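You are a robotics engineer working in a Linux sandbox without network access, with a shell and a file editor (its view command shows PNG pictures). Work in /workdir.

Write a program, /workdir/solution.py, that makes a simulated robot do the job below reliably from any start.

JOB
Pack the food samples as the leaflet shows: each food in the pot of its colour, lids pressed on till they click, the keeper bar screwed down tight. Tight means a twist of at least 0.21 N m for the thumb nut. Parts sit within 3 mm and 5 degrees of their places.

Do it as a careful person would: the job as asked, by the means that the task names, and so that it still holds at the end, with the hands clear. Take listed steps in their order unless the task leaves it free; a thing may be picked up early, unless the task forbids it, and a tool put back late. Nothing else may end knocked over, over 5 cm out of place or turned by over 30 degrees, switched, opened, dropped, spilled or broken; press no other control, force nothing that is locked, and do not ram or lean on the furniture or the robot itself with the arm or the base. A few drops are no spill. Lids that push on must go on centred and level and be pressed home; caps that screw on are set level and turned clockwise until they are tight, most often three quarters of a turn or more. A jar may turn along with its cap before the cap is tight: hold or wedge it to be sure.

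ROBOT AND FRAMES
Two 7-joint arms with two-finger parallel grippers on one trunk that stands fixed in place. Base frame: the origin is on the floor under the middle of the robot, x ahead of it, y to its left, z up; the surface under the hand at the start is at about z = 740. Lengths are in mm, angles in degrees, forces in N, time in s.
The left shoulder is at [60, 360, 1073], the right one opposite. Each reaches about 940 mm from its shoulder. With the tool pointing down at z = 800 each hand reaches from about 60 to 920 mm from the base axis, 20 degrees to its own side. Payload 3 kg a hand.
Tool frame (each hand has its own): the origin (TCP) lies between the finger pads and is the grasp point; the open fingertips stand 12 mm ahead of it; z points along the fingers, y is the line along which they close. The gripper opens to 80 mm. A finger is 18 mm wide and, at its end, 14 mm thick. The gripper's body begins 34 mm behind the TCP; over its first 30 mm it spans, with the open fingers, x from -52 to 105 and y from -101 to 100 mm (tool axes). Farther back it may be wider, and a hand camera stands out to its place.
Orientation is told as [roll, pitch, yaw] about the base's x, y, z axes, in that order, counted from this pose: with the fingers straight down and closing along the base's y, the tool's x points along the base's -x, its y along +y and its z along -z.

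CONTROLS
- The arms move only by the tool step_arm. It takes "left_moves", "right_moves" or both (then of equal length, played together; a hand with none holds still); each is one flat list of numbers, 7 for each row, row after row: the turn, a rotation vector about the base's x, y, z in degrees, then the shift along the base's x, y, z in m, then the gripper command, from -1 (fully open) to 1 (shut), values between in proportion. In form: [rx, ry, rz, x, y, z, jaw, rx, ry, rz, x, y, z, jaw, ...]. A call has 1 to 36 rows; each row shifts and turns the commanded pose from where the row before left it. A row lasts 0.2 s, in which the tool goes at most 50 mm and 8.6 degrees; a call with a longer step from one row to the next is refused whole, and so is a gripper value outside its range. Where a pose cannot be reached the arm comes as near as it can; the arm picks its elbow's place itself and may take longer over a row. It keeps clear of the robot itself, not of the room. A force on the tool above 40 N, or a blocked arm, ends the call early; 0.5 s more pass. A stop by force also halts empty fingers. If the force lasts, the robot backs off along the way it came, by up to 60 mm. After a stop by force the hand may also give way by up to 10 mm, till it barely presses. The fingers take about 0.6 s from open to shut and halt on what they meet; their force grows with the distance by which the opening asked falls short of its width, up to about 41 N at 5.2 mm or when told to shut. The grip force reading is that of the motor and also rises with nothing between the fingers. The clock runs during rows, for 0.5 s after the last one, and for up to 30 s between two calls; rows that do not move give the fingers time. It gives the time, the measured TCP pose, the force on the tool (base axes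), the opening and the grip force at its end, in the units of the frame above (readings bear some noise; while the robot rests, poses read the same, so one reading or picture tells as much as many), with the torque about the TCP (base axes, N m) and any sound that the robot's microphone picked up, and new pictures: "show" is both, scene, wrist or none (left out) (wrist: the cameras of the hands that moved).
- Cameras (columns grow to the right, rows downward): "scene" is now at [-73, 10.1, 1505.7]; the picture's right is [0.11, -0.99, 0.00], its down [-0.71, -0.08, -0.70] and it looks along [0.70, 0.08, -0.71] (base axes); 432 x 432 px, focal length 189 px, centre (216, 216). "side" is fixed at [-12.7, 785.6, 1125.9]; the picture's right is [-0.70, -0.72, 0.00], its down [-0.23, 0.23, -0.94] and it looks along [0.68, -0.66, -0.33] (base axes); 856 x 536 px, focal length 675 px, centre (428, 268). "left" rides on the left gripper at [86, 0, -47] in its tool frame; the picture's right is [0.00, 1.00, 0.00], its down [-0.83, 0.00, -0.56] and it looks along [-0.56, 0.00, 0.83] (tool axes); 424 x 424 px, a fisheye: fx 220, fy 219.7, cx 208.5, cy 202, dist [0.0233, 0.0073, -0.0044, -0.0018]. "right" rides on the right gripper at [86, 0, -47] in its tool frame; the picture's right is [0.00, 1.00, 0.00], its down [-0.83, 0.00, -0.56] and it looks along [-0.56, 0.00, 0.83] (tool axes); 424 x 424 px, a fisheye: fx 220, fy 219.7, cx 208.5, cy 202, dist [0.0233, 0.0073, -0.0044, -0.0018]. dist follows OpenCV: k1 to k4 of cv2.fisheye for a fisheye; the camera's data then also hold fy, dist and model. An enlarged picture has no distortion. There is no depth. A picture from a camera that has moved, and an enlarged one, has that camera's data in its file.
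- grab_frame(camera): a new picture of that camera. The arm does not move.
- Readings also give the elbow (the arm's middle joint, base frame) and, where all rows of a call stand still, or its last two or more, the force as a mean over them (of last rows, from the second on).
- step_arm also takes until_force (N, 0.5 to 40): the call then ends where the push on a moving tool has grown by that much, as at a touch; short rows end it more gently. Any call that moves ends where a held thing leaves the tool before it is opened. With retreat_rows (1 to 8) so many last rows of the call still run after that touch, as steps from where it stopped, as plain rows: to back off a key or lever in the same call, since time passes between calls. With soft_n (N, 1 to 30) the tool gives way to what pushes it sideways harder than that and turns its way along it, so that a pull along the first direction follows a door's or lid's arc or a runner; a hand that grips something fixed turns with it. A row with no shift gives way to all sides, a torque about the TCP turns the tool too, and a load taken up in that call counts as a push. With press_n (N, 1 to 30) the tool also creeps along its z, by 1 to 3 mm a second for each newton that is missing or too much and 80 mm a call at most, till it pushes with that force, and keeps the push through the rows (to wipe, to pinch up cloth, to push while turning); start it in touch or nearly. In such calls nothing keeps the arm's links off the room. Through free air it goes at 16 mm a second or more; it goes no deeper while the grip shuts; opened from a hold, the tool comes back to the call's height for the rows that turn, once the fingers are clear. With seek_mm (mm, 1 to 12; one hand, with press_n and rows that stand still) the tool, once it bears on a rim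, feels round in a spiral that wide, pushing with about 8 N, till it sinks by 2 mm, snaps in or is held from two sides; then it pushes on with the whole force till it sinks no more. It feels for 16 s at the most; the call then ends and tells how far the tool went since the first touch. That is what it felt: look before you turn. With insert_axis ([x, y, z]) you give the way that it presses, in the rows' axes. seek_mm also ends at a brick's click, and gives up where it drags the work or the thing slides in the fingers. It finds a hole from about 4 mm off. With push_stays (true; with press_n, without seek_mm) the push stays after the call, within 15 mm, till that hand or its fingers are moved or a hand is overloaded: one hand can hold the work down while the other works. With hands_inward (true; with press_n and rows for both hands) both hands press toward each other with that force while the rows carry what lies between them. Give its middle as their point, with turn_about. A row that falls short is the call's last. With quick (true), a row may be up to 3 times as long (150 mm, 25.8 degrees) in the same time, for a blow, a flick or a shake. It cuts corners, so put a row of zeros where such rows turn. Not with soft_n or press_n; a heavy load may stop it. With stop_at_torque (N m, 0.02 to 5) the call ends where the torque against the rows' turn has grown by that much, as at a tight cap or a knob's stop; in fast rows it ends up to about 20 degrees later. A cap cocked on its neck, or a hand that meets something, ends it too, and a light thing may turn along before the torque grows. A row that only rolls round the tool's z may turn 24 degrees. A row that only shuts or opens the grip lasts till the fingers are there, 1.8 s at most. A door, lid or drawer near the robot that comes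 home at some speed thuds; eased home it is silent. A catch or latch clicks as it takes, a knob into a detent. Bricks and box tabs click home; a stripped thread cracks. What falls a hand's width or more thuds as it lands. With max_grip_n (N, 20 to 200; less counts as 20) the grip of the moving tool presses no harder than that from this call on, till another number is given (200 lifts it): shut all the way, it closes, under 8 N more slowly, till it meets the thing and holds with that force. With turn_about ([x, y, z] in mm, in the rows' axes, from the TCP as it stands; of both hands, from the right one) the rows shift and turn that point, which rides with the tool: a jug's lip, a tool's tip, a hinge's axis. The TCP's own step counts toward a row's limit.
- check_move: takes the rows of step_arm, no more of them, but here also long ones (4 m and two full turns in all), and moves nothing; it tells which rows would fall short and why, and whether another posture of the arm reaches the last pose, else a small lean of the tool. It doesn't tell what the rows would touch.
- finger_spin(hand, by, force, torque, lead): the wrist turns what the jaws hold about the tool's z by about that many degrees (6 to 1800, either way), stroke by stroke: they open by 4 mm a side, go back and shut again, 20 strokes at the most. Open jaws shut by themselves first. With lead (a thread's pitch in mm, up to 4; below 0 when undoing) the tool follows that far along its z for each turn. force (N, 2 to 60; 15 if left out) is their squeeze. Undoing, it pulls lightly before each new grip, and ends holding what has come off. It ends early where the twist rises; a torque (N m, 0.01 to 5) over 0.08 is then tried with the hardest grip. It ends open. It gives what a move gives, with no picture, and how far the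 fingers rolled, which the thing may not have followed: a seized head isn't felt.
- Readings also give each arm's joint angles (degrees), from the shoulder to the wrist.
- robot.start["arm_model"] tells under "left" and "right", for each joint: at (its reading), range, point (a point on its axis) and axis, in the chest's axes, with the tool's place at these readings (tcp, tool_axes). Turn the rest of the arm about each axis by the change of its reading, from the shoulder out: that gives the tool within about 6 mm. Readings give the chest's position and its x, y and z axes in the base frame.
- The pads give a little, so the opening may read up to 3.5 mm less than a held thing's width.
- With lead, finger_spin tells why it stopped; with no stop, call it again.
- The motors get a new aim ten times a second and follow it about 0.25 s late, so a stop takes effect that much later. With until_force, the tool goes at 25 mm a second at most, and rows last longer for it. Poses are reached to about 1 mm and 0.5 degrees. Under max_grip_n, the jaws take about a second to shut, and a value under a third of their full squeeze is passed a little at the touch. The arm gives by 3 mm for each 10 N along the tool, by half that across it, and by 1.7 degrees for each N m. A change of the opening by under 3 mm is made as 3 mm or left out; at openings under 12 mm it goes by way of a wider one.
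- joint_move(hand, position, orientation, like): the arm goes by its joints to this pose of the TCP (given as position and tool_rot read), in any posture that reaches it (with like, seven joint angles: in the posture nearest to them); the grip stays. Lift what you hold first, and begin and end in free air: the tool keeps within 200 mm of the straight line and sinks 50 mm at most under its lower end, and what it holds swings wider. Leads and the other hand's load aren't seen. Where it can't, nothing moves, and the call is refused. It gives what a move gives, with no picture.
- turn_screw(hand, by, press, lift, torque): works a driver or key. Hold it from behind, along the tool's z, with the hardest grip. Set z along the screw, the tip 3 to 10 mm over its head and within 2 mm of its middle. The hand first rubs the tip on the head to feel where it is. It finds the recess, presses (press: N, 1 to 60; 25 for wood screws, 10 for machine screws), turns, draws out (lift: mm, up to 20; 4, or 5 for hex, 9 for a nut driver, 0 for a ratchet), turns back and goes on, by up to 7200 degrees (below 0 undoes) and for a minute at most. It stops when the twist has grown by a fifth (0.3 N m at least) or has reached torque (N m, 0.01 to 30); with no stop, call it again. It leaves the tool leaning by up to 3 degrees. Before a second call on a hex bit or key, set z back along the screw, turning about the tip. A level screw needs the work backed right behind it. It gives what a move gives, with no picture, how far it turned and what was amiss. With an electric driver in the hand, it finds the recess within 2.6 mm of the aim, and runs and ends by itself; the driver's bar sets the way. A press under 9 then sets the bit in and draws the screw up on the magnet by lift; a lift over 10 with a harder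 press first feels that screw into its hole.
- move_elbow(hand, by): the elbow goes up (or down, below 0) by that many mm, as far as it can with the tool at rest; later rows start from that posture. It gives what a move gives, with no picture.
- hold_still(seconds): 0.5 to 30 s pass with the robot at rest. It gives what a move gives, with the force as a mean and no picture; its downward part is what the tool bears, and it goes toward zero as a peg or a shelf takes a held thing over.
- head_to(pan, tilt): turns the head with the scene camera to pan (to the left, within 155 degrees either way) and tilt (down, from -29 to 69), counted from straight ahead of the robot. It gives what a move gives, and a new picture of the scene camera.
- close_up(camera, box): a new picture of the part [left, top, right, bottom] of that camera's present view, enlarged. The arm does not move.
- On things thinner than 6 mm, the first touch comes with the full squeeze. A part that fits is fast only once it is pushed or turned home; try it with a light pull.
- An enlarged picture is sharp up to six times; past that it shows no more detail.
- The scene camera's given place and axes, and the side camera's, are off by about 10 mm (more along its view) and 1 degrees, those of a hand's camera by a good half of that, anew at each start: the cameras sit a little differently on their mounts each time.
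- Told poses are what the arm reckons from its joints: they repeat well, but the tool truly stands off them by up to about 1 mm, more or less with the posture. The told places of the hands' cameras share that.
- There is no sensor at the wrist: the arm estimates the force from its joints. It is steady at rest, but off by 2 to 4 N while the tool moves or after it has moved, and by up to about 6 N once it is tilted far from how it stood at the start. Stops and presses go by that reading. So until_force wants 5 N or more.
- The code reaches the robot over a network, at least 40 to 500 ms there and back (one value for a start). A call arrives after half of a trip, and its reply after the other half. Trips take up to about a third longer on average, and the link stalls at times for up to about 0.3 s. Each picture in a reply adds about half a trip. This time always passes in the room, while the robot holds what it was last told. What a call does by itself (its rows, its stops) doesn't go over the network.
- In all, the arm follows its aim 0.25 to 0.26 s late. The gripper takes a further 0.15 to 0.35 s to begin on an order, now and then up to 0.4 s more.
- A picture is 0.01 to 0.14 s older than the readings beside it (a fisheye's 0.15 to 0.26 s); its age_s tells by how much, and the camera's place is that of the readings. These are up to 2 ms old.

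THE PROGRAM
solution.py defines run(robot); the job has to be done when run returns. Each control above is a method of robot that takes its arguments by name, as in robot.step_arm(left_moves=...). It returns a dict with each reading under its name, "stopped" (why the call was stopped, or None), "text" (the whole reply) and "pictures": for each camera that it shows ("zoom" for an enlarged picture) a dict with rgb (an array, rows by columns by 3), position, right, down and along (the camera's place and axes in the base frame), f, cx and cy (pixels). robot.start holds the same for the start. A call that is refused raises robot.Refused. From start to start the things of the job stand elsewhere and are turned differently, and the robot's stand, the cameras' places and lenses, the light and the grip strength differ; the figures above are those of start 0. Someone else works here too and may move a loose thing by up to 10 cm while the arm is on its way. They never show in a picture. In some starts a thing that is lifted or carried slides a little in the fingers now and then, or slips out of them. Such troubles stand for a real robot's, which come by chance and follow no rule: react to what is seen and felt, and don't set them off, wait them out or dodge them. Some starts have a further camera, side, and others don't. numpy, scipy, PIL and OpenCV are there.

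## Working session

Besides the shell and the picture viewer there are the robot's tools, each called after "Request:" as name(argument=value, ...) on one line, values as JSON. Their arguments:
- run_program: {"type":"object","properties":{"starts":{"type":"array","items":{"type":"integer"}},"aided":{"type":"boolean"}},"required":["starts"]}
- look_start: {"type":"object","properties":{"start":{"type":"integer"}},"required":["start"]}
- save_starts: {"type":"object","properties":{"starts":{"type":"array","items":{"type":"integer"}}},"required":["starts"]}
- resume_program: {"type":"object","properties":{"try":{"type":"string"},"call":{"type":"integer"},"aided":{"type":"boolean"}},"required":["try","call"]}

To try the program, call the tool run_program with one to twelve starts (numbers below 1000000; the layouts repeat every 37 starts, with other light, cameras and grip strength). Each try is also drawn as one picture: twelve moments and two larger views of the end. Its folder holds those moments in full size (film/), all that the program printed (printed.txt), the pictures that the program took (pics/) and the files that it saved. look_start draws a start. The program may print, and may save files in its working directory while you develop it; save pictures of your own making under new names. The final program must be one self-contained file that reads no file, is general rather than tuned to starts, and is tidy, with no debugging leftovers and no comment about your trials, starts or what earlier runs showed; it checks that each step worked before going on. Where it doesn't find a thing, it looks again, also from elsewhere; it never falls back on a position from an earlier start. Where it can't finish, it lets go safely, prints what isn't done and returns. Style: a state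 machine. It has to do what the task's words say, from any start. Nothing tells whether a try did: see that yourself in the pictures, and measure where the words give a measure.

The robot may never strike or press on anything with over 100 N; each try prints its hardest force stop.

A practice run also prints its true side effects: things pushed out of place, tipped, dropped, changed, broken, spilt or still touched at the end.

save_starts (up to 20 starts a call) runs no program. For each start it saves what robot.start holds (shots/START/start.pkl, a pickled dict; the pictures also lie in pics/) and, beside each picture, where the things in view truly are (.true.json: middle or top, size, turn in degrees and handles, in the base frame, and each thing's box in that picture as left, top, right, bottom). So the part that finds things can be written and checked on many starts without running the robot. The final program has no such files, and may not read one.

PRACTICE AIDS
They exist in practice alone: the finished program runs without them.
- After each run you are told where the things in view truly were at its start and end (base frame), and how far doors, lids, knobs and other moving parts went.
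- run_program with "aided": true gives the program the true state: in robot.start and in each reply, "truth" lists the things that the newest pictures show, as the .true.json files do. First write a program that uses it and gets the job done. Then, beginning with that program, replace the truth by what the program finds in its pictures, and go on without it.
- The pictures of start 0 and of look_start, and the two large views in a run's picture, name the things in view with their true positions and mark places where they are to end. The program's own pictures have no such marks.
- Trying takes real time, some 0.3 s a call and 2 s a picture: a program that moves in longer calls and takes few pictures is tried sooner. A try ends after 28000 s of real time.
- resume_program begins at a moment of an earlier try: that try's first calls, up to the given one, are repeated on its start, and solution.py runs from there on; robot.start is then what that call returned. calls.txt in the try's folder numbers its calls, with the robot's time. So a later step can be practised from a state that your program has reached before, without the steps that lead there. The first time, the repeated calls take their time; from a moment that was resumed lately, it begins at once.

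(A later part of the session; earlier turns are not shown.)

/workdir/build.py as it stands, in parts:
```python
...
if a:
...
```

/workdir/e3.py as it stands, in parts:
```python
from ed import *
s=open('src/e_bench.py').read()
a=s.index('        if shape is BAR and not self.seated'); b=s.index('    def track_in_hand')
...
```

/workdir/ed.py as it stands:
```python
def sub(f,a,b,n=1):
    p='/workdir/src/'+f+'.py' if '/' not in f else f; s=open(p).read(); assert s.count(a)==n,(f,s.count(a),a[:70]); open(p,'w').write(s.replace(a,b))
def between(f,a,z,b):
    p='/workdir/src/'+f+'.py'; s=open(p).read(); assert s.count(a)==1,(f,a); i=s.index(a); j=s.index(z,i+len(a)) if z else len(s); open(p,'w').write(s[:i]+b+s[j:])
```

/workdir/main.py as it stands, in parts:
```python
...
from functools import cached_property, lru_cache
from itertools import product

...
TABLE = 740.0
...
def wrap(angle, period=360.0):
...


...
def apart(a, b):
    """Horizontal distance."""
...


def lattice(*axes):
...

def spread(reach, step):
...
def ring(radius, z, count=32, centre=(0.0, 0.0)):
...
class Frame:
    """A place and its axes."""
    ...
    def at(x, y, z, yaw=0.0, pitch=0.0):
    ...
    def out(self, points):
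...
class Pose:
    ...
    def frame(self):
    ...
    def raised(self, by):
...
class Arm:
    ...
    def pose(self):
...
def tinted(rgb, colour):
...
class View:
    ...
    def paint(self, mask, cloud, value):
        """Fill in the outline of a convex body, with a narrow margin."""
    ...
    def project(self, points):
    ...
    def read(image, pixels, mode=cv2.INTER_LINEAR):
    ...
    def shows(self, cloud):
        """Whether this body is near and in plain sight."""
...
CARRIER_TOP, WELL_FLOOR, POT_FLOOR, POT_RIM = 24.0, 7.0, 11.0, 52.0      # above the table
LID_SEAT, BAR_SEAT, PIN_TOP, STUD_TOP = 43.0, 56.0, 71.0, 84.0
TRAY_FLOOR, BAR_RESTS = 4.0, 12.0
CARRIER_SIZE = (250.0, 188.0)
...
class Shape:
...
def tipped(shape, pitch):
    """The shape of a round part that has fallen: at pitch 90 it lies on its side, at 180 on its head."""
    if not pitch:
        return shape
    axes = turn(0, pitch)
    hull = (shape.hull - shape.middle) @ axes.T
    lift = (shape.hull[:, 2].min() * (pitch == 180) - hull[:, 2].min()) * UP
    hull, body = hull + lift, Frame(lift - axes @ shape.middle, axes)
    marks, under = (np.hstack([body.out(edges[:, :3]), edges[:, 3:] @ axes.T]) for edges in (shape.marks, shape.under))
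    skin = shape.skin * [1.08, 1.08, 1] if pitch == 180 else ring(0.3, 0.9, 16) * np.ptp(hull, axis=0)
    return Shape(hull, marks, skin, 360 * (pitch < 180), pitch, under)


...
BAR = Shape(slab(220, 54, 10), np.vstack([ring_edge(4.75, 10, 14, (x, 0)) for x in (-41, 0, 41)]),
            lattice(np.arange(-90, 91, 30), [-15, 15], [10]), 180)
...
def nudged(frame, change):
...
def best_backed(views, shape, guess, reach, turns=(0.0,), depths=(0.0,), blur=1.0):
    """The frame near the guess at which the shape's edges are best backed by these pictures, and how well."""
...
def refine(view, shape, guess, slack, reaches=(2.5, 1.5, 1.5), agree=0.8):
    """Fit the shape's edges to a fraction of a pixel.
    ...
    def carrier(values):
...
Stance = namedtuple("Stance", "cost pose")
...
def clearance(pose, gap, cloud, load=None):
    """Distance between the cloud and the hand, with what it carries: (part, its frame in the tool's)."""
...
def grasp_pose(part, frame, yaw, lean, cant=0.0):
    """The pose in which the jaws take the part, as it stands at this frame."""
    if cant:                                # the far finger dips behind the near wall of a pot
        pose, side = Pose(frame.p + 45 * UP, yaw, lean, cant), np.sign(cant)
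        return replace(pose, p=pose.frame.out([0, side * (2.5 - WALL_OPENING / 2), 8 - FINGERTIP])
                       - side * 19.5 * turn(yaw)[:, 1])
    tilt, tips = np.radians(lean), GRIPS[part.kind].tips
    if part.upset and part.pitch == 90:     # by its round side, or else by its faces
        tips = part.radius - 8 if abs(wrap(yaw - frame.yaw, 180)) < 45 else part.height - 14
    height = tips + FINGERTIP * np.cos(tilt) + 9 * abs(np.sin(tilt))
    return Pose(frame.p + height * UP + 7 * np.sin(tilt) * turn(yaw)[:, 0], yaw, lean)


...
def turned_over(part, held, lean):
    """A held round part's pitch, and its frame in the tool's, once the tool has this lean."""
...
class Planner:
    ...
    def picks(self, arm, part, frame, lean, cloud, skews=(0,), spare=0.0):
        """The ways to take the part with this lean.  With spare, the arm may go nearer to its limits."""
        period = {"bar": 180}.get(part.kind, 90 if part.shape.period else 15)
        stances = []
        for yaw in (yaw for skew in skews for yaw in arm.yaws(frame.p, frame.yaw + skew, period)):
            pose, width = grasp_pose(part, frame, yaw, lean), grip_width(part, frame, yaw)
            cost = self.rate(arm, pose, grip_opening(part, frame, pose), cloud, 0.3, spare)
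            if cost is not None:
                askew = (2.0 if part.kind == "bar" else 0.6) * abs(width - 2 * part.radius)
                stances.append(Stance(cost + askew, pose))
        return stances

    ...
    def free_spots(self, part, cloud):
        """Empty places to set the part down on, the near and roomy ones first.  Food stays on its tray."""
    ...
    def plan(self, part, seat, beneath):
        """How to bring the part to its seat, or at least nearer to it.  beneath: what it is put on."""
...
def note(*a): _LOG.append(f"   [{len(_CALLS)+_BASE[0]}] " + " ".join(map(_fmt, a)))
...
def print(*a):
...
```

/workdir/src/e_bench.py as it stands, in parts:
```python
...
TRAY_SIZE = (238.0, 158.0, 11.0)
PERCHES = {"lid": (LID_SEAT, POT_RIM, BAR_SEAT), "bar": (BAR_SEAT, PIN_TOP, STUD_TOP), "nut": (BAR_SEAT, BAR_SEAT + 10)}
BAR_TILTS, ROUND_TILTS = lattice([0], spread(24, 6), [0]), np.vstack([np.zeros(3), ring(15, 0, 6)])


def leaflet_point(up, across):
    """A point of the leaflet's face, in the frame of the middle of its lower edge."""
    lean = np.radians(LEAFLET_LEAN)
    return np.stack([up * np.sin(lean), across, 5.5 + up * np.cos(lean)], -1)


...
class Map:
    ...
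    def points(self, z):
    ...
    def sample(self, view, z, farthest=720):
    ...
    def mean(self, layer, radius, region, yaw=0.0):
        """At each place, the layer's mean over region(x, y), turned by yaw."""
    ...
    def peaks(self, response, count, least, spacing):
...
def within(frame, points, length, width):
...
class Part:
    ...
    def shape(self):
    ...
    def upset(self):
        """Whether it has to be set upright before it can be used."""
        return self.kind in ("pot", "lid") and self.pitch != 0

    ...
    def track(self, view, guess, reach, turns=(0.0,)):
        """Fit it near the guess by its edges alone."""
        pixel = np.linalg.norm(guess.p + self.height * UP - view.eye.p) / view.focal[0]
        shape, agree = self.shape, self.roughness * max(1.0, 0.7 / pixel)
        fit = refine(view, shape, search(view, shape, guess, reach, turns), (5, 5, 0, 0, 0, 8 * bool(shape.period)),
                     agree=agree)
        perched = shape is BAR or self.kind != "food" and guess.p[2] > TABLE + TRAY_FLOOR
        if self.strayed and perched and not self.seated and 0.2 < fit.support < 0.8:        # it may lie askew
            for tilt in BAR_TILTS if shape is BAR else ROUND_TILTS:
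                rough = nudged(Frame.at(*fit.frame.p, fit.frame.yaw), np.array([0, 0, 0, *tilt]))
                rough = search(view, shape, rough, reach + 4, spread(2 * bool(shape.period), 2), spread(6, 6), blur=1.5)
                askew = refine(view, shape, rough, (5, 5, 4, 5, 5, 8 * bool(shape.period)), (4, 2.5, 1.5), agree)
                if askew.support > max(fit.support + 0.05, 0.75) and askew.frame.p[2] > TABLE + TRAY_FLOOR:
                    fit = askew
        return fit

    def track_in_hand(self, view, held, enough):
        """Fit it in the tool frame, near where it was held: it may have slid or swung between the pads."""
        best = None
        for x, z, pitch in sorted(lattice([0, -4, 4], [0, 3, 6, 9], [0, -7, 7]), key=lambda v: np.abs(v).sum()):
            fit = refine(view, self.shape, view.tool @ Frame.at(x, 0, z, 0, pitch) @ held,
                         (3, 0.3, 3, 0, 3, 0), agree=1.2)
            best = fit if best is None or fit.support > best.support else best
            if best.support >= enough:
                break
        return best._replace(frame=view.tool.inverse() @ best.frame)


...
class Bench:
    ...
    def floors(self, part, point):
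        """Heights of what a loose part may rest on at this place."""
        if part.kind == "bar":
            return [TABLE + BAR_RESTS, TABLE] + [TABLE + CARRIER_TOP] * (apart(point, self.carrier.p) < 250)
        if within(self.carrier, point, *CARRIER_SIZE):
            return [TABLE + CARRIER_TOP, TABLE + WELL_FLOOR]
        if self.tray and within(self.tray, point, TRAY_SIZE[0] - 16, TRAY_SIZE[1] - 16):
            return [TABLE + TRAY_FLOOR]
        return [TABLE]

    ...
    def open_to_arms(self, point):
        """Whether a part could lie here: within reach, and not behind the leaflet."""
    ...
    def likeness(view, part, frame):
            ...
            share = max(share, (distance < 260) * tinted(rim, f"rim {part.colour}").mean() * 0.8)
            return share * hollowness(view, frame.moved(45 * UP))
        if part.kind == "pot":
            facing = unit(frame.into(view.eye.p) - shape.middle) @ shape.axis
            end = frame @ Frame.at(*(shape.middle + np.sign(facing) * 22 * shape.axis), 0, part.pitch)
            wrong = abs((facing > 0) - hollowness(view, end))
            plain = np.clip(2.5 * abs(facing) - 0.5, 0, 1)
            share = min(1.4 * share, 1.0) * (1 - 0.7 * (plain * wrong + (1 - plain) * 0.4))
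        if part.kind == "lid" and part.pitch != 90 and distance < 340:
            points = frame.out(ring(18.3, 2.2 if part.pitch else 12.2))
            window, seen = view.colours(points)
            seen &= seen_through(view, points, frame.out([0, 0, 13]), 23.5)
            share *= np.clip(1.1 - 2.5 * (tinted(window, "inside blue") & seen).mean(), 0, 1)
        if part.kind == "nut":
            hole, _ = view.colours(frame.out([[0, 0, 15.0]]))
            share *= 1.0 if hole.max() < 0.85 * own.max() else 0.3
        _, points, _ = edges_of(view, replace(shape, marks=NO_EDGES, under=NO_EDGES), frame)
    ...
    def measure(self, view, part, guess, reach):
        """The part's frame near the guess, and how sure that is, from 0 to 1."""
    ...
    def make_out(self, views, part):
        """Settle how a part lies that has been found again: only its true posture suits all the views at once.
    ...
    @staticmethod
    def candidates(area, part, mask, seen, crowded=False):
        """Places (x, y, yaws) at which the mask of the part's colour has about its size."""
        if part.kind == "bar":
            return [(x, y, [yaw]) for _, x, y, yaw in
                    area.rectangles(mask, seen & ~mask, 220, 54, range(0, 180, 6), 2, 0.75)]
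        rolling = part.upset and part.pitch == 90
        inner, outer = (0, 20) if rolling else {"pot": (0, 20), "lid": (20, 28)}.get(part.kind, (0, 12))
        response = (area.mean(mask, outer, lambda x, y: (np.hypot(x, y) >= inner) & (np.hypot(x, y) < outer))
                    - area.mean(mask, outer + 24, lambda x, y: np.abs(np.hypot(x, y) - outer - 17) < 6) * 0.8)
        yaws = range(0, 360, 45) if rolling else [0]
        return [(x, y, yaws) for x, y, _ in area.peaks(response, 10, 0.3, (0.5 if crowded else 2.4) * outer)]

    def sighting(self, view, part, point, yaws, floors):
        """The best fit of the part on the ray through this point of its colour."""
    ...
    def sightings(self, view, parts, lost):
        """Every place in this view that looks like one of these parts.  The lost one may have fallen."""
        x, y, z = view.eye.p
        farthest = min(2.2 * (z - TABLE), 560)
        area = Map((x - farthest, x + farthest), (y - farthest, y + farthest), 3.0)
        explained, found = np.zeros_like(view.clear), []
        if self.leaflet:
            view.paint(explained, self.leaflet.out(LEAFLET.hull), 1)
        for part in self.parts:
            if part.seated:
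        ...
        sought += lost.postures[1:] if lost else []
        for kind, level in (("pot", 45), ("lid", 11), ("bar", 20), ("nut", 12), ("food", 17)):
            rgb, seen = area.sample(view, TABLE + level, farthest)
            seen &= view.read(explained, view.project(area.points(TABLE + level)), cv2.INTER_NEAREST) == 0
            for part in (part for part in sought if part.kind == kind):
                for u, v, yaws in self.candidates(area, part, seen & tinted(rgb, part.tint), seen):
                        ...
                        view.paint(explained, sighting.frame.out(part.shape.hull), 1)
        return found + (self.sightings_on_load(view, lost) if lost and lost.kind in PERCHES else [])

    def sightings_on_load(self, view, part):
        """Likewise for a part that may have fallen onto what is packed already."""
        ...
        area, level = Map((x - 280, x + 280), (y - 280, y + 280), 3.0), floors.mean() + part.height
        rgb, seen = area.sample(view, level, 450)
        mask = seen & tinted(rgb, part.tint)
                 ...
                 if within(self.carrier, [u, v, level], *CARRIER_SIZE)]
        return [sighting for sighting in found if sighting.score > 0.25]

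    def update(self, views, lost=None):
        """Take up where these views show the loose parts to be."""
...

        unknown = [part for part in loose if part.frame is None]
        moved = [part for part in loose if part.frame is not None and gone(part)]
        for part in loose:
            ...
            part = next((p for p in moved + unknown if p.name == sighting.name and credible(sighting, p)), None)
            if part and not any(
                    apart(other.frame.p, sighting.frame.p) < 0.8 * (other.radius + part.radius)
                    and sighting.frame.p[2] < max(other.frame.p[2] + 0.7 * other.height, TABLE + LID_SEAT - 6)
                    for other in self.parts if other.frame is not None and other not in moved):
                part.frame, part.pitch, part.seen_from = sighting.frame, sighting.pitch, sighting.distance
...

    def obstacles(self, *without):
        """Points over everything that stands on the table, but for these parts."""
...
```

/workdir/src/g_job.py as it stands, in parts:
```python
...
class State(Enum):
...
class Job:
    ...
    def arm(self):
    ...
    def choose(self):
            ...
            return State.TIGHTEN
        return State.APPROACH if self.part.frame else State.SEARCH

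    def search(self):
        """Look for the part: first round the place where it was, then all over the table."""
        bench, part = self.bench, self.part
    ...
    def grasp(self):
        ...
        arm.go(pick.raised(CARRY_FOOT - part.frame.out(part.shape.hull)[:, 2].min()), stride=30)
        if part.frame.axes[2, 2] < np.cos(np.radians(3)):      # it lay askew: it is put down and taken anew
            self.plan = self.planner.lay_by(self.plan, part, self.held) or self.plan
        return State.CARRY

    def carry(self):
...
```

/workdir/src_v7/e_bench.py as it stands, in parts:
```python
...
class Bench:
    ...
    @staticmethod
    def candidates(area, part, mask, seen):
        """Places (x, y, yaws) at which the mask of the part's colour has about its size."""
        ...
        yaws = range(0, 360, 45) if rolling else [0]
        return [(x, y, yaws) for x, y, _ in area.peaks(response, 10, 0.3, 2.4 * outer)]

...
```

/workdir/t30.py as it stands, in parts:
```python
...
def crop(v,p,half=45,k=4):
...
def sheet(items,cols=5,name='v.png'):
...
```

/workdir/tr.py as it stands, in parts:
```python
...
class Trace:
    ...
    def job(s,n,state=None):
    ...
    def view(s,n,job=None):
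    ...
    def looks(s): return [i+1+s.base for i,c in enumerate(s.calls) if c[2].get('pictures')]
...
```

```bash
cd /workdir; cat > t64.py <<'E'
from t30 import *
T=Trace('065_start192')
L=T.looks()
it=[(crop(T.view(n),(654,160,785),70 if np.linalg.norm(T.view(n).eye.p-[654,160,785])>170 else 120),n) for n in L if 457<n<475 or 485<n<487 or n==504]
it+=[(crop(T.view(n),(565,31,785),70 if np.linalg.norm(T.view(n).eye.p-[565,31,785])>170 else 120),n) for n in L if 522<n<529 or 575<n<593]
sheet(it,5)
E
python3 t64.py; sed -n '/^\[462\] APPROACH/,/^\[474\] CHOOSE/p;/^\[578\] APPROACH/,/^\[614\]/p' runs/065_start192/log.txt | cut -c1-160
```

```text
[462] APPROACH  t=843
   [462] plan lid 0 left 17.95 <[654. 160. 798.] y-110 l0> <[651. 187. 798.] y-108 l0> None
   [464] score 0.53
   [464] sight lid [655.29 161.1  784.  ] [1.21 1.15 0.69] -4.75 True
[464] GRASP  t=876
   [466] support 0.46 56
   [466] sight lid [653.93 164.27 786.59] [-1.37  3.17  2.59] -4.75 True
   [469] gripped 13.80 57.08 40.70 [ 2.67 -4.87  8.31]
   [469] !! grasp: the jaws do not hold the lid
[469] RECOVER  t=886
[472] CHOOSE ('lid', 'white') t=891
[472] APPROACH  t=891
   [472] plan lid 0 left 19.01 <[654. 164. 802.] y70 l0> <[651. 187. 798.] y32 l0> None
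   [474] score 0.02
   [474] sight lid [657.58 171.04 791.17] [3.65 6.77 4.58] -4.75 False
   [474] !! approach: the lid is not where it was
[474] RECOVER  t=916
[474] CHOOSE ('lid', 'white') t=916
[578] APPROACH  t=1260
   [578] plan lid 0 right 14.60 <[565.  31. 796.] y-7 l0> <[539.  39. 798.] y35 l0> None
   [580] << move_elbow None right hand out of reach, approached as far as the arm can: row 1
   [582] score 0.59
   [582] sight lid [565.99  31.39 780.21] [ 0.76  0.45 -0.44] -6.63 True
[582] GRASP  t=1275
   [584] support 0.88 56
   [584] sight lid [565.51  31.65 780.6 ] [-0.49  0.26  0.4 ] -6.63 True
   [587] gripped 56.60 57.08 40.90 [-0.31  0.15  0.3 ]
   [588] held [ 7.91 -0.09  9.31] [-8.12  1.05  5.95] 0.00 0.84 38
[590] CARRY  t=1288
   [592] in hand [ 0.49  0.28 -0.48] 0.28 1.00 1.00 39 56.60
   [592] carrier 4 [0.25 1.48 0.  ] -0.63 0.74 366
[592] SEAT  t=1293
   [597] << step_arm stopped in row 4 (right hand): the force on the tool changed by as much as was asked; the commanded pose now lies on the row's line, as far
   [597] hop [0. 0. 0.] 1.62 [-0.24  0.4 ] [-0.3 -1.   1.1]
   [602] << step_arm stopped in row 5 (right hand): the force on the tool changed by as much as was asked; the commanded pose now lies on the row's line, as far
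   [602] hop [1.04 0.6  0.  ] 1.22 [ 0.72 -0.2 ] [-1.  -1.  -0.3]
   [606] << step_arm stopped in row 5 (right hand): the force on the tool changed by as much as was asked; the commanded pose now lies on the row's line, as far
   [606] hop [0.  1.2 0. ] 0.12 [ 0.06 -0.2 ] [ 0.5 -1.   0. ]
   [611] << step_arm stopped in row 5 (right hand): the force on the tool changed by as much as was asked; the commanded pose now lies on the row's line, as far
   [612] hop [-1.04  0.6   0.  ] -4.49 [ 0.5 -0.5] [ 0.  -5.1  7.5]
   [614] << step_arm stopped in row 4 (right hand): the force on the tool changed by as much as was asked; the commanded pose now lies on the row's line, as far
   [614] down 3.41 [-0.9 -2.3  1.9]
   [614] !! seat: the lid does not come to rest in its place
[614] RECOVER  t=1316
```

View /workdir/v.png

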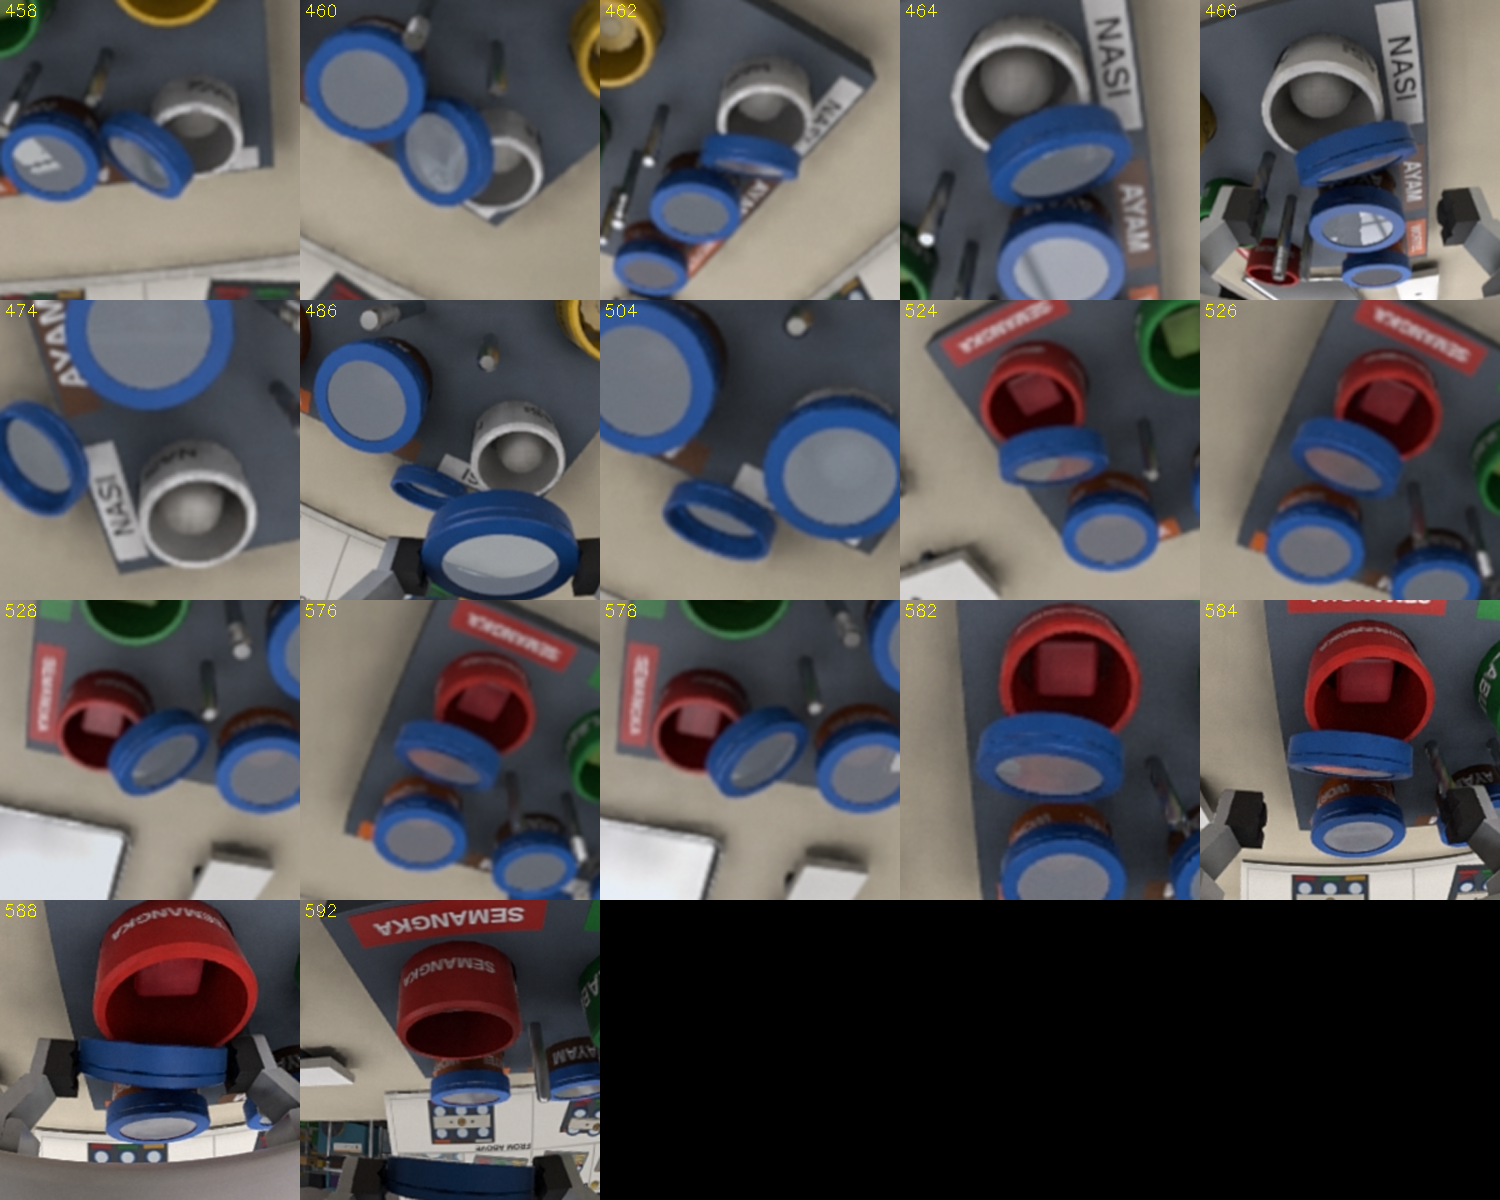

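```bash
cd /workdir; cat > e6.py <<'E'
from ed import *
sub('e_bench','''BAR_TILTS, ROUND_TILTS = lattice([0], spread(24, 6), [0]), np.vstack([np.zeros(3), ring(15, 0, 6)])
''','''BAR_TILTS = lattice([0], spread(24, 6), [0])
ROUND_TILTS = np.vstack([np.zeros(3), ring(18, 0, 6), ring(38, 0, 10)])
''')
sub('e_bench','''PERCHES = {"lid": (LID_SEAT, POT_RIM, BAR_SEAT), "bar"''','''PERCHES = {"lid": (LID_SEAT - 2, POT_RIM), "bar"''')
sub('e_bench','''    def candidates(area, part, mask, seen, crowded=False):''','''    def candidates(area, part, mask, seen):''')
sub('e_bench','''(0.5 if crowded else 2.4) * outer)]''','''2.4 * outer)]''')
s=open('src/e_bench.py').read()
a=s.index('        rgb, seen = area.sample(view, level, 450)'); b=s.index('        return [sighting for sighting in found if')
s=s[:a]+'''        (rgb, seen), explained = area.sample(view, level, 450), np.zeros_like(view.clear)
        for other in self.parts:
            if other.seated and other.kind == part.kind:
                view.paint(explained, other.frame.out(other.shape.hull), 1)
        seen &= view.read(explained, view.project(area.points(level)), cv2.INTER_NEAREST) == 0
        mask = seen & tinted(rgb, part.tint)
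        if part.kind == "lid":      # it may hang aslant from a pot's rim
            response = area.mean(mask, 28, lambda u, v: np.hypot(u, v) < 28)
            places = [(u, v, [0]) for u, v, _ in area.peaks(response, 6, 0.15, 50)]
        else:
            places = self.candidates(area, part, mask, seen)
        found = [self.sighting(view, part, np.array([u, v, level]), yaws, floors)
                 for u, v, yaws in places if within(self.carrier, [u, v, level], *CARRIER_SIZE)]
'''+s[b:]
open('src/e_bench.py','w').write(s)
sub('e_bench','''not self.seated and 0.2 < fit.support < 0.8:''','''not self.seated and 0.12 < fit.support < 0.8:''')
sub('e_bench','''nudged(Frame.at(*fit.frame.p, fit.frame.yaw), np''','''nudged(Frame.at(*guess.p, fit.frame.yaw), np''')
sub('f_plan','''                stances.append(Stance(cost + askew, pose))
''','''                stances.append(Stance(cost + askew + 60 * abs(pose.frame.axes[:, 1] @ frame.axes[:, 2]), pose))
''')
sub('g_job','''it is put down and taken anew
''','''it is put down and taken anew
            if part.kind != "bar":
                (part.pitch, self.held), self.first_fit = turned_over(part, self.held, 0), None
''')
sub('g_job','''        if part.frame.axes[2, 2] < np.cos(np.radians(3)):      # it lay askew: it is put down and taken anew''',
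'''        if part.frame.axes[2, 2] < np.cos(np.radians(3)) and not part.upset:    # it lay askew, and is taken anew''')
E
python3 e6.py; python3 build.py; cat > t65.py <<'E'
from t30 import *
import time
T=Trace('065_start192')
for sn,ns,near in [(456,(458,460,462),(464,466)),(522,(524,526,528),(582,584)),(384,(386,388,390),(392,394))]:
    j=T.job(sn,'SEARCH'); p=j.part; vs=[T.view(n,j) for n in ns]; t=time.time()
    for v in vs: print([(s.frame.p.round(),round(s.score,2),round(np.degrees(np.arccos(s.frame.axes[2,2])))) for s in j.bench.sightings_on_load(v,p)])
    j.bench.update(vs,p); print(time.time()-t,p.frame and p.frame.p, p.frame and j.bench.make_out(vs,p),p.pitch)
    if not p.frame: continue
    for n in near:
        f,s=j.bench.measure(T.view(n,j),p,p.frame,8); p.frame=f; print('  ',n,f.p,round(s,2),np.degrees(np.arccos(f.axes[2,2])).round())
    pl=j.planner.plan(p,j.seat_frame,j.beneath); print(pl and (pl.cost,pl.pick.angles,np.degrees(pl.pick.frame.axes[:,1]@p.frame.axes[:,2])))
E
python3 t65.py
```

```text
[(array([657., 159., 779.]), 0.45, 36)]
[(array([655., 160., 782.]), 0.89, 38)]
[]
22.122721910476685 [654.64 159.84 782.14] True 0
   464 [655.12 160.69 782.73] 0.6 38.0
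   466 [653.79 158.97 779.33] 0.0 37.0
(np.float64(24.487445097780885), array([-103.9,    0. ,    0. ]), np.float64(13.644124022153264))
[]
[(array([567.,  31., 781.]), 0.68, 34), (array([713., 160., 751.]), 0.41, 29)]
[(array([566.,  30., 780.]), 0.81, 35)]
56.53421592712402 None None 0
[(array([634.,  71., 795.]), 0.92, 6)]
[(array([633.,  70., 796.]), 0.93, 5)]
[(array([634.,  70., 794.]), 0.9, 6)]
44.07962203025818 [633.05  70.31 795.7 ] True 0
   392 [633.72  70.94 795.62] 0.89 5.0
   394 [633.66  71.24 795.6 ] 0.96 5.0
(np.float64(23.191650169389206), array([-59.91,   0.  ,   0.  ]), np.float64(4.293344504695803))
```

```bash
cd /workdir; cat > e7.py <<'E'
from ed import *
sub('e_bench','''if self.strayed and perched and not self.seated and 0.12 < fit.support < 0.8:        # it may lie askew''','''if self.strayed and perched and not (self.seated or self.pitch) and 0.12 < fit.support < 0.8:''')
sub('e_bench','''            for tilt in BAR_TILTS if shape is BAR else ROUND_TILTS:
''','''            for tilt in BAR_TILTS if shape is BAR else ROUND_TILTS:     # it may lie askew
''')
sub('e_bench','''        unknown = [part for part in loose if part.frame is None]
''','''        unknown = sorted((part for part in loose if part.frame is None), key=lambda part: part is not lost)
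''')
sub('g_job',''' and not part.upset:    # it lay askew, and is taken anew''',''':      # it lay askew: it is put down and taken anew''')
E
python3 e7.py; python3 build.py; python3 t65.py | grep -v "^\[\|^(\|^ "; python3 build.py 062_start192 303 CHOOSE x14.py
```

```text
13.56139612197876 [654.64 159.84 782.14] True 0
21.522604942321777 [566.    30.08 779.71] True 0
14.22945761680603 [633.05  70.31 795.7 ] True 0
/workdir/runs/062_start192 (303, 'CHOOSE')
```

Request:
resume_program(try="runs/062_start192", call=303)

```text
start 192: the program ran to its end; ended at 1610 s after 475 calls; force stops 0; side effects: none; picture: runs/066_start192/film.png
truly, at the start (base frame, mm): sample carrier middle [594.0, 112.0, 782.0], turned -98.0 degrees; white sample pot middle [806.0, 472.0, 762.0], turned 102.0 degrees; rice ball middle [429.0, -262.0, 756.0], turned -82.0 degrees; brown sample pot middle [637.0, 300.0, 762.0], turned 177.0 degrees; chicken bite middle [506.0, -198.0, 755.0], turned -68.0 degrees; orange sample pot middle [798.0, 356.0, 762.0], turned -160.0 degrees; carrot round middle [444.0, -119.0, 755.0], turned -96.0 degrees; yellow sample pot middle [485.0, 352.0, 762.0], turned 53.0 degrees; small corn round middle [436.0, -190.0, 754.0], turned -89.0 degrees; green sample pot middle [476.0, 456.0, 762.0], turned 108.0 degrees; chayote cube middle [513.0, -126.0, 755.0], turned -75.0 degrees; red sample pot middle [757.0, 565.0, 762.0], turned -69.0 degrees; watermelon cube middle [498.0, -269.0, 755.0], turned -61.0 degrees; keeper bar middle [639.0, -202.0, 757.0], turned -96.0 degrees; pot lid middle [475.0, 576.0, 747.0], turned -166.0 degrees; pot lid middle [424.0, 99.0, 747.0], turned -136.0 degrees
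truly, at the end (base frame, mm): sample carrier middle [594.0, 112.0, 782.0], turned -98.0 degrees; white sample pot middle [651.0, 186.0, 769.0], turned 110.0 degrees; brown sample pot middle [641.0, 105.0, 769.0], turned 163.0 degrees; orange sample pot middle [629.0, 24.0, 769.0], turned -163.0 degrees; yellow sample pot middle [559.0, 200.0, 769.0], turned 30.0 degrees; small corn round middle [558.0, 199.0, 761.0], turned -92.0 degrees; green sample pot middle [549.0, 118.0, 769.0], turned 106.0 degrees; red sample pot middle [538.0, 36.0, 769.0], turned -92.0 degrees; keeper bar middle [639.0, -202.0, 757.0], turned -96.0 degrees; pot lid middle [565.0, 87.0, 790.0], turned -160.0 degrees; pot lid middle [709.0, 77.0, 759.0], turned 110.0 degrees; pot lid middle [629.0, 24.0, 790.0], turned -52.0 degrees; pot lid middle [651.0, 186.0, 791.0], turned -23.0 degrees; pot lid middle [538.0, 36.0, 790.0], turned 17.0 degrees; pot lid middle [641.0, 105.0, 790.0], turned -127.0 degrees; thumb nut middle [404.0, 8.0, 748.0], turned 103.0 degrees
carry: dropped
check: the lid is not in its place
the lid is nowhere to be seen
carry: dropped
carry: dropped
carry: dropped
carry: dropped
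the lid is nowhere to be seen
not done: green lid, yellow lid, bar, nut
```

```bash
cd /workdir; grep "DROP\|!!\|make out\|CHOOSE\| held " $(ls -d runs/* | tail -1)/log.txt | cut -c1-110 | head -70
```

```text
[303] CHOOSE ('lid', 'orange') t=0
   [311] held [-0.24 -0.26 15.3 ] [ 0.71 -0.53  0.  ] 0.00 0.78 83
   [313] DROP at [638.87  34.88 783.  ] (-12, 8)
   [316] !! carry: dropped
   [327] !! check: the lid is not in its place
   [339] make out lid 6 0:[710.  73. 740.] y-31 0.004 90:[698.  80. 740.] y-21 0.014 90:[699.  83. 740.] y165 
   [391] make out lid 5 0:[707.  68. 740.] y-102 0.006 90:[708.  68. 740.] y-136 0.018 90:[706.  65. 740.] y52
   [445] !! the lid is nowhere to be seen
[445] CHOOSE ('lid', 'orange') t=892
   [453] held [-1.53 -0.23 15.2 ] [ 0.92 -0.79  0.  ] 0.00 0.76 83
[473] CHOOSE ('lid', 'brown') t=936
   [481] held [-1.25 -0.21 14.5 ] [ 0.33 -1.6   0.  ] 0.00 0.78 82
   [483] DROP at [634.3   65.03 783.  ] (41, 0)
   [486] !! carry: dropped
   [496] make out lid 3 0:[634.  69. 795.] y0 0.175 90:[617.  72. 795.] y-14 0.004 90:[621.  71. 795.] y164 0.
   [506] held [ 0.37  0.04 14.27] [-1.08 -0.04  0.04] -0.05 0.74 82
   [525] held [-0.89  0.49 14.7 ] [0.47 0.65 0.  ] -0.00 0.78 83
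[543] CHOOSE ('lid', 'white') t=1081
   [552] held [-1.61 -0.32 14.39] [ 0.96 -0.09  0.  ] -0.00 0.78 82
   [554] DROP at [653.04 183.37 783.  ] (3, 2)
   [557] !! carry: dropped
[562] CHOOSE ('lid', 'red') t=1118
   [570] held [-1.63 -0.25 15.21] [1.04 0.01 0.  ] -0.00 0.70 84
   [572] DROP at [583.97  40.36 783.  ] (-10, 45)
   [575] !! carry: dropped
   [586] make out lid 3 0:[573.  32. 795.] y-0 0.233 90:[570.  45. 795.] y96 0.005 90:[575.  45. 795.] y-84 0.
   [597] held [ 0.41 -0.09 15.24] [-0.58 -0.08 -0.04] -0.03 0.78 83
   [616] held [-1.68  0.35 15.  ] [1.55 0.87 0.  ] 0.00 0.78 83
[635] CHOOSE ('lid', 'green') t=1254
   [644] held [-0.36 -0.19 14.9 ] [0.8  0.21 0.  ] -0.00 0.78 83
   [646] DROP at [546.41  57.88 783.  ] (60, 5)
   [649] !! carry: dropped
   [692] make out lid 6 0:[564.  90. 787.] y-4 0.015 90:[562.  95. 792.] y-4 0.002 90:[563.  92. 790.] y-180 0
   [734] make out lid 4 0:[708.  94. 740.] y-147 0.003 90:[695.  88. 740.] y159 0.008 90:[697.  89. 740.] y-17
   [777] !! the lid is nowhere to be seen
   [777] !! not done: green lid, yellow lid, bar, nut
```

```bash
cd /workdir; cat > t66.py <<'E'
from t30 import *
T=Trace('066_start192')
L=T.looks()
it=[(crop(T.view(n),(709,77,759),50),n) for n in L if 333<n<340]
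it+=[(crop(T.view(n),(565,87,790),60),n) for n in L if 686<n<693]
sheet(it,6)
E
python3 t66.py
```

```text
(no output)
```

View /workdir/v.png

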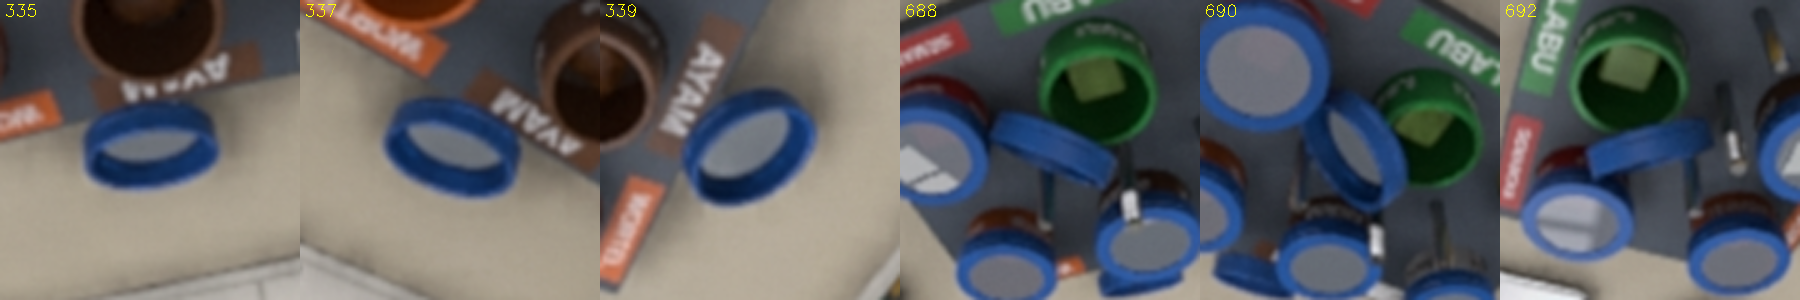

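```bash
cd /workdir; cp -r src src_v8; cat > e8.py <<'E'
from ed import *
def cut(f,a,b,new):
    s=open(f'src/{f}.py').read(); i=s.index(a); k=s.index(b,i); open(f'src/{f}.py','w').write(s[:i]+new+s[k:])
cut('e_bench','PERCHES =','\n\ndef leaflet_point','')
cut('e_bench','        perched = shape is BAR','    def track_in_hand','''        if shape is BAR and self.strayed and not self.seated and 0.2 < fit.support < 0.8:
            for slope in spread(24, 6):         # it may have fallen with one end on something
                rough = Frame.at(*guess.p, fit.frame.yaw, slope)
                rough = search(view, BAR, rough, reach + 4, (-2, 0, 2), (-6, 0, 6), blur=1.5)
                askew = refine(view, BAR, rough, (5, 5, 4, 5, 5, 8), (4, 2.5, 1.5), agree)
                if askew.support > max(fit.support + 0.05, 0.75) and askew.frame.p[2] > TABLE + 3:
                    fit = askew
        return fit

''')
cut('e_bench',' + (self.sightings_on_load','    def update','''

    def blobs(self, views, part, spot):
        """Points round the spot that all these views show amid the part's colour, the deepest in it first."""
        heights = np.arange(8, STUD_TOP, 4)
        points = lattice(spread(140, 4), spread(140, 4), heights).reshape(-1, len(heights), 3) + [*spot[:2], TABLE]
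        depth = np.zeros(points.shape[:2])
        for view in views:
            mask = tinted(view.smooth, replace(part, pitch=90).tint) * view.clear
            for other in self.parts:
                if other.frame and other.colour == part.colour:
                    view.paint(mask, other.frame.out(other.shape.hull), 0)
            outlines, _ = cv2.findContours(cv2.medianBlur(mask, 3), cv2.RETR_EXTERNAL, cv2.CHAIN_APPROX_SIMPLE)
            for outline in outlines:
                cv2.fillConvexPoly(mask, cv2.convexHull(outline), 1)
            depth += np.sqrt(view.read(cv2.distanceTransform(mask, cv2.DIST_L2, 3), view.project(points)))
        while depth.max() > 4:
            middle = points.reshape(-1, 3)[depth.argmax()]
            depth[np.linalg.norm((points - middle)[..., :2], axis=2) < 35] = 0
            if self.open_to_arms(middle):
                yield middle

    def find_askew(self, views, part, spot):
        """Look for a round part at any tilt and height: it may have fallen onto or against something."""
        def reading(pitch, middle, yaws, reach, blur):
            shape = tipped(part.form, pitch)
            frame, backing = best_backed(showing, shape, Frame.at(*(middle - shape.middle)), reach,
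                                         yaws if shape.period else [0], spread(reach, reach / 2), blur)
            return backing, pitch, frame, frame.out(shape.middle)

        def best(readings):
            return max(readings, key=lambda entry: entry[0])

        steepest = 90 if part.kind == "nut" else 180
        for blob in islice(self.blobs(views, part, spot), 3):
            showing = [view for view in views if view.shows(blob + ring(part.radius, 0))]
            if len(showing) < 2:
                continue
            rough = [reading(pitch, blob, range(0, 360, 15), 8, 2.0) for pitch in range(0, steepest + 1, 15)]
            backing, pitch, frame, _ = best(
                reading(fine, middle, frame.yaw + spread(12, 4), 3, 1.0)
                for _, pitch, frame, middle in sorted(rough, key=lambda entry: -entry[0])[:4]
                for fine in range(max(pitch - 9, 0), min(pitch + 9, steepest) + 1, 3))
            likeness = np.mean([self.likeness(view, replace(part, pitch=pitch), frame) for view in showing])
            note("askew", blob, len(showing), pitch, frame.p, frame.yaw, backing, likeness)
            if backing > 0.4 and likeness > 0.3:
                part.pitch, part.frame = pitch, frame
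                return True
        return False

''')
sub('a_head','import product','import islice, product')
sub('e_bench','''            return [TABLE + BAR_RESTS, TABLE] + [TABLE + CARRIER_TOP] * (apart(point, self.carrier.p) < 250)
''','''            heights = (BAR_RESTS, 0, CARRIER_TOP) if point[2] < TABLE + BAR_SEAT else (BAR_SEAT, PIN_TOP, STUD_TOP)
            return [TABLE + height for height in heights[:2 + part.strayed]]
''')
sub('e_bench','''        for kind, level in (("pot", 45), ("lid", 11), ("bar", 20), ("nut", 12), ("food", 17)):
            rgb, seen = area.sample(view, TABLE + level, farthest)
            seen &= view.read(explained, view.project(area.points(TABLE + level)), cv2.INTER_NEAREST) == 0
''','''        levels = [("pot", 45), ("lid", 11), ("bar", 20), ("nut", 12), ("food", 17)]
        for kind, level in levels + [("bar", STUD_TOP)] * (lost is self.bar):
            rgb, seen = area.sample(view, TABLE + level, farthest)
            if level < BAR_SEAT:
                seen &= view.read(explained, view.project(area.points(TABLE + level)), cv2.INTER_NEAREST) == 0
''')
sub('e_bench','''            if part and not any(
                    apart(other.frame.p, sighting.frame.p) < 0.8 * (other.radius + part.radius)
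                    and sighting.frame.p[2] < max(other.frame.p[2] + 0.7 * other.height, TABLE + LID_SEAT - 6)
''','''            if part and not any(
                    apart(other.frame.p, sighting.frame.p) < 0.8 * (other.radius + part.radius)
                    and sighting.frame.p[2] < TABLE + POT_RIM
''')
sub('e_bench','''part.kind == "lid" and part.pitch != 90 and distance''','''part.kind == "lid" and part.pitch in (0, 180) and distance''')
sub('e_bench','''self.kind in ("pot", "lid") and self.pitch != 0''','''self.kind != "food" and self.pitch != 0''')
sub('d_shapes','''    skin = shape.skin * [1.08, 1.08, 1] if pitch == 180 else ring(0.3, 0.9, 16) * np.ptp(hull, axis=0)
''','''    skins = {180: shape.skin * [1.08, 1.08, 1], 90: ring(0.3, 0.9, 16) * np.ptp(hull, axis=0)}
    skin = skins.get(pitch, 0.88 * hull[::4] + 0.12 * hull.mean(0))
''')
sub('f_plan','''    if part.upset and part.pitch == 90:     # by its round side, or else by its faces
        tips = part.radius - 8 if abs(wrap(yaw - frame.yaw, 180)) < 45 else part.height - 14
''','''    if part.upset and part.pitch < 180:     # by its round side, or else by its faces
        tips = max(part.height / 2 - 8, 2.5) if abs(wrap(yaw - frame.yaw, 180)) < 45 else part.height - 14
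''')
sub('f_plan','''        period = {"bar": 180}.get(part.kind, 90 if part.shape.period else 15)
''','''        slanting = part.pitch % 180 and abs(part.pitch - 90) > 20
        period = 180 if part.kind == "bar" or slanting else 90 if part.shape.period else 15
''')
sub('f_plan',''' + 60 * abs(pose.frame.axes[:, 1] @ frame.axes[:, 2]), pose))''',''', pose))''')
sub('g_job','''            if part.kind != "bar":
                (part.pitch, self.held), self.first_fit = turned_over(part, self.held, 0), None
''','')
sub('g_job','''                return State.APPROACH
        print(f"the {part.name} is nowhere''','''                return State.APPROACH
            if part.kind in ("pot", "lid", "nut") and bench.find_askew(views, part, spot):
                return State.APPROACH
        print(f"the {part.name} is nowhere''')
E
python3 e8.py; python3 build.py; cat > t67.py <<'E'
from t30 import *
import time,main
for run,sn,ns,near,spot in [('065',456,(458,460,462),(464,466),(654,160)),('065',522,(524,526,528),(582,584),(565,31)),('065',384,(386,388,390),(392,394),(634,65)),('066',327,(329,331,333),(),(629,24)),('066',327,(329,331,333,335,337,339),(),(629,24)),('066',653,(655,657,659),(),(546,58)),('066',653,(688,690,692),(),(546,58))]:
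    T=Trace(run); j=T.job(sn,'SEARCH'); p=j.part; vs=[T.view(n,j) for n in ns]; t=time.time()
    ok=j.bench.find_askew(vs,p,np.array(spot)); L=note.__globals__['_LOG']; print(run,sn,ok,round(time.time()-t,1),*L); L.clear()
    if not ok: continue
    for n in near:
        f,s=j.bench.measure(T.view(n,j),p,p.frame,8); print('    near',n,f.p,round(s,2),round(p.track(T.view(n,j),f,4).support,2)); p.frame=f
    pl=j.planner.plan(p,j.seat_frame,j.beneath); print('    plan',pl and (round(pl.cost),pl.arm.side,pl.pick.angles,pl.place.angles),round(time.time()-t,1))
E
python3 t67.py
```

```text
065 456 True 3.3    [0] askew [658. 160. 784.] 3 39 [656.54 155.59 763.11] -82.00 0.44 0.81
    near 464 [655.33 155.41 763.11] 0.48 0.65
    near 466 [654.79 155.69 763.11] 0.51 0.61
    plan None 3.7
065 522 True 3.2    [0] !!     near 464 [655.33 155.41 763.11] 0.48 0.65    [0] !!     near 466 [654.79 155.69 763.11] 0.51 0.61    [0] !!     plan None 3.70    [0] askew [569.  31. 784.] 3 36 [570.41  29.59 763.61] -19.00 0.47 0.79
    near 582 [570.08  30.19 763.61] 0.5 0.59
    near 584 [570.36  31.43 763.61] 0.73 0.88
    plan None 3.6
065 384 True 3.3    [0] !!     near 582 [570.08  30.19 763.61] 0.50 0.59    [0] !!     near 584 [570.36  31.43 763.61] 0.73 0.88    [0] !!     plan None 3.60    [0] askew [638.  73. 792.] 3 6 [633.87  71.56 792.85] 72.00 0.48 0.83
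    near 392 [634.11  71.22 792.85] 0.77 0.88
    near 394 [634.11  71.44 792.85] 0.76 0.92
    plan None 3.7
066 327 True 3.0    [0] !!     near 392 [634.11  71.22 792.85] 0.77 0.88    [0] !!     near 394 [634.11  71.44 792.85] 0.76 0.92    [0] !!     plan None 3.70    [0] askew [705.  76. 760.] 3 153 [709.63  77.58 740.96] 172.00 0.53 0.83
    plan None 3.4
066 327 True 5.6    [0] !!     plan None 3.40    [0] askew [705.  76. 760.] 6 150 [709.63  76.   738.29] 172.00 0.51 0.88
    plan (113, 'left', array([-8.,  0.,  0.]), array([-8., 57.,  0.])) 6.0
066 653 False 6.9    [0] !!     plan (113, 'left', array([-8.,  0.,  0.]), array([-8., 57.,  0.])) 6.00    [0] askew [562.  90. 796.] 3 63 [562.    91.34 759.98] -53.00 0.37 0.15    [0] askew [598.  78. 752.] 3 51 [588.27  84.46 732.73] -56.00 0.26 0.15    [0] askew [686.  70. 776.] 3 150 [696.35  78.61 751.29] 169.00 0.35 0.56
066 653 False 7.3    [0] askew [562.  90. 796.] 3 132 [564.86  87.14 764.48] 120.00 0.38 0.93    [0] askew [594.  74. 752.] 3 63 [583.78  82.55 733.48] -52.00 0.26 0.08    [0] askew [686.  74. 780.] 3 150 [694.74  80.98 753.79] 169.00 0.36 0.59
```

```bash
cd /workdir; cat > t68.py <<'E'
from t30 import *
import builtins
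for run,sn,pitch,f in [('065',456,39,(655.3,155.4,763.1,-82)),('065',522,36,(570,30.2,763.6,-19)),('066',327,153,(709.6,77.6,741,172)),('066',653,132,(564.9,87.1,764.5,120))]:
    T=Trace(run); j=T.job(sn,'SEARCH'); p=j.part; p.pitch=pitch; p.frame=Frame.at(*f); cloud=j.bench.obstacles(p)
    builtins.print(run,sn,round(p.height))
    for skew in (-20,-10,0,10,20):
        out=[]
        for half in (0,180):
          for up in (0,4):
            pose=grasp_pose(p,p.frame,p.frame.yaw+half+skew,0).raised(up)
            out+=[round(clearance(pose,g,cloud),1) for g in (71,66)]
        builtins.print('  ',skew,out)
    builtins.print('  picks',[(a.side,l,len(j.planner.picks(a,p,p.frame,l,cloud))) for a in j.arms for l in (0,12,-12)],len(j.planner.free_spots(p,cloud)))
E
python3 t68.py
```

```text
065 456 45
   -20 [0.0, 0.0, 1.0, 1.0, 0.0, 0.0, 1.0, 1.0]
   -10 [0.0, 0.0, 0.0, 0.0, 0.0, 0.0, 0.0, 0.0]
   0 [0.0, 0.0, 0.0, 0.0, 0.0, 0.0, 0.0, 0.0]
   10 [0.0, 0.0, 0.1, 0.1, 0.0, 0.0, 0.1, 0.1]
   20 [0.0, 0.0, 0.0, 0.0, 0.0, 0.0, 0.0, 0.0]
  picks [('right', 0, 0), ('right', 12, 0), ('right', -12, 0), ('left', 0, 0), ('left', 12, 0), ('left', -12, 0)] 249
065 522 43
   -20 [0.0, 0.0, 0.7, 0.7, 0.0, 0.0, 0.7, 0.7]
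   -10 [0.0, 0.0, 0.0, 0.0, 0.0, 0.0, 0.0, 0.0]
   0 [0.0, 0.0, 0.0, 0.0, 0.0, 0.0, 0.0, 0.0]
   10 [0.0, 0.0, 0.0, 0.0, 0.0, 0.0, 0.0, 0.0]
   20 [0.0, 0.0, 3.5, 3.5, 0.0, 0.0, 3.5, 3.5]
  picks [('right', 0, 0), ('right', 12, 0), ('right', -12, 0), ('left', 0, 0), ('left', 12, 0), ('left', -12, 0)] 277
066 327 36
   -20 [0.7, 3.2, 0.7, 3.2, 0.7, 3.2, 0.7, 3.2]
   -10 [7.6, 7.7, 7.6, 7.7, 7.6, 7.7, 7.6, 7.7]
   0 [14.5, 14.5, 15.7, 15.7, 8.0, 8.0, 8.0, 8.0]
   10 [8.3, 8.3, 8.3, 8.3, 8.3, 8.3, 8.3, 8.3]
   20 [0.0, 2.1, 0.0, 2.1, 0.0, 2.1, 0.0, 2.1]
  picks [('right', 0, 2), ('right', 12, 1), ('right', -12, 0), ('left', 0, 2), ('left', 12, 2), ('left', -12, 0)] 230
066 653 50
   -20 [0.0, 2.5, 0.0, 2.5, 0.0, 2.5, 0.0, 2.5]
   -10 [0.0, 0.0, 0.0, 0.0, 0.0, 0.0, 0.0, 0.0]
   0 [0.0, 0.0, 0.0, 0.0, 0.0, 0.0, 0.0, 0.0]
   10 [0.0, 0.0, 0.0, 0.0, 0.0, 0.0, 0.0, 0.0]
   20 [0.0, 0.0, 0.0, 0.0, 0.0, 0.0, 0.0, 0.0]
  picks [('right', 0, 0), ('right', 12, 0), ('right', -12, 0), ('left', 0, 0), ('left', 12, 0), ('left', -12, 0)] 286
```

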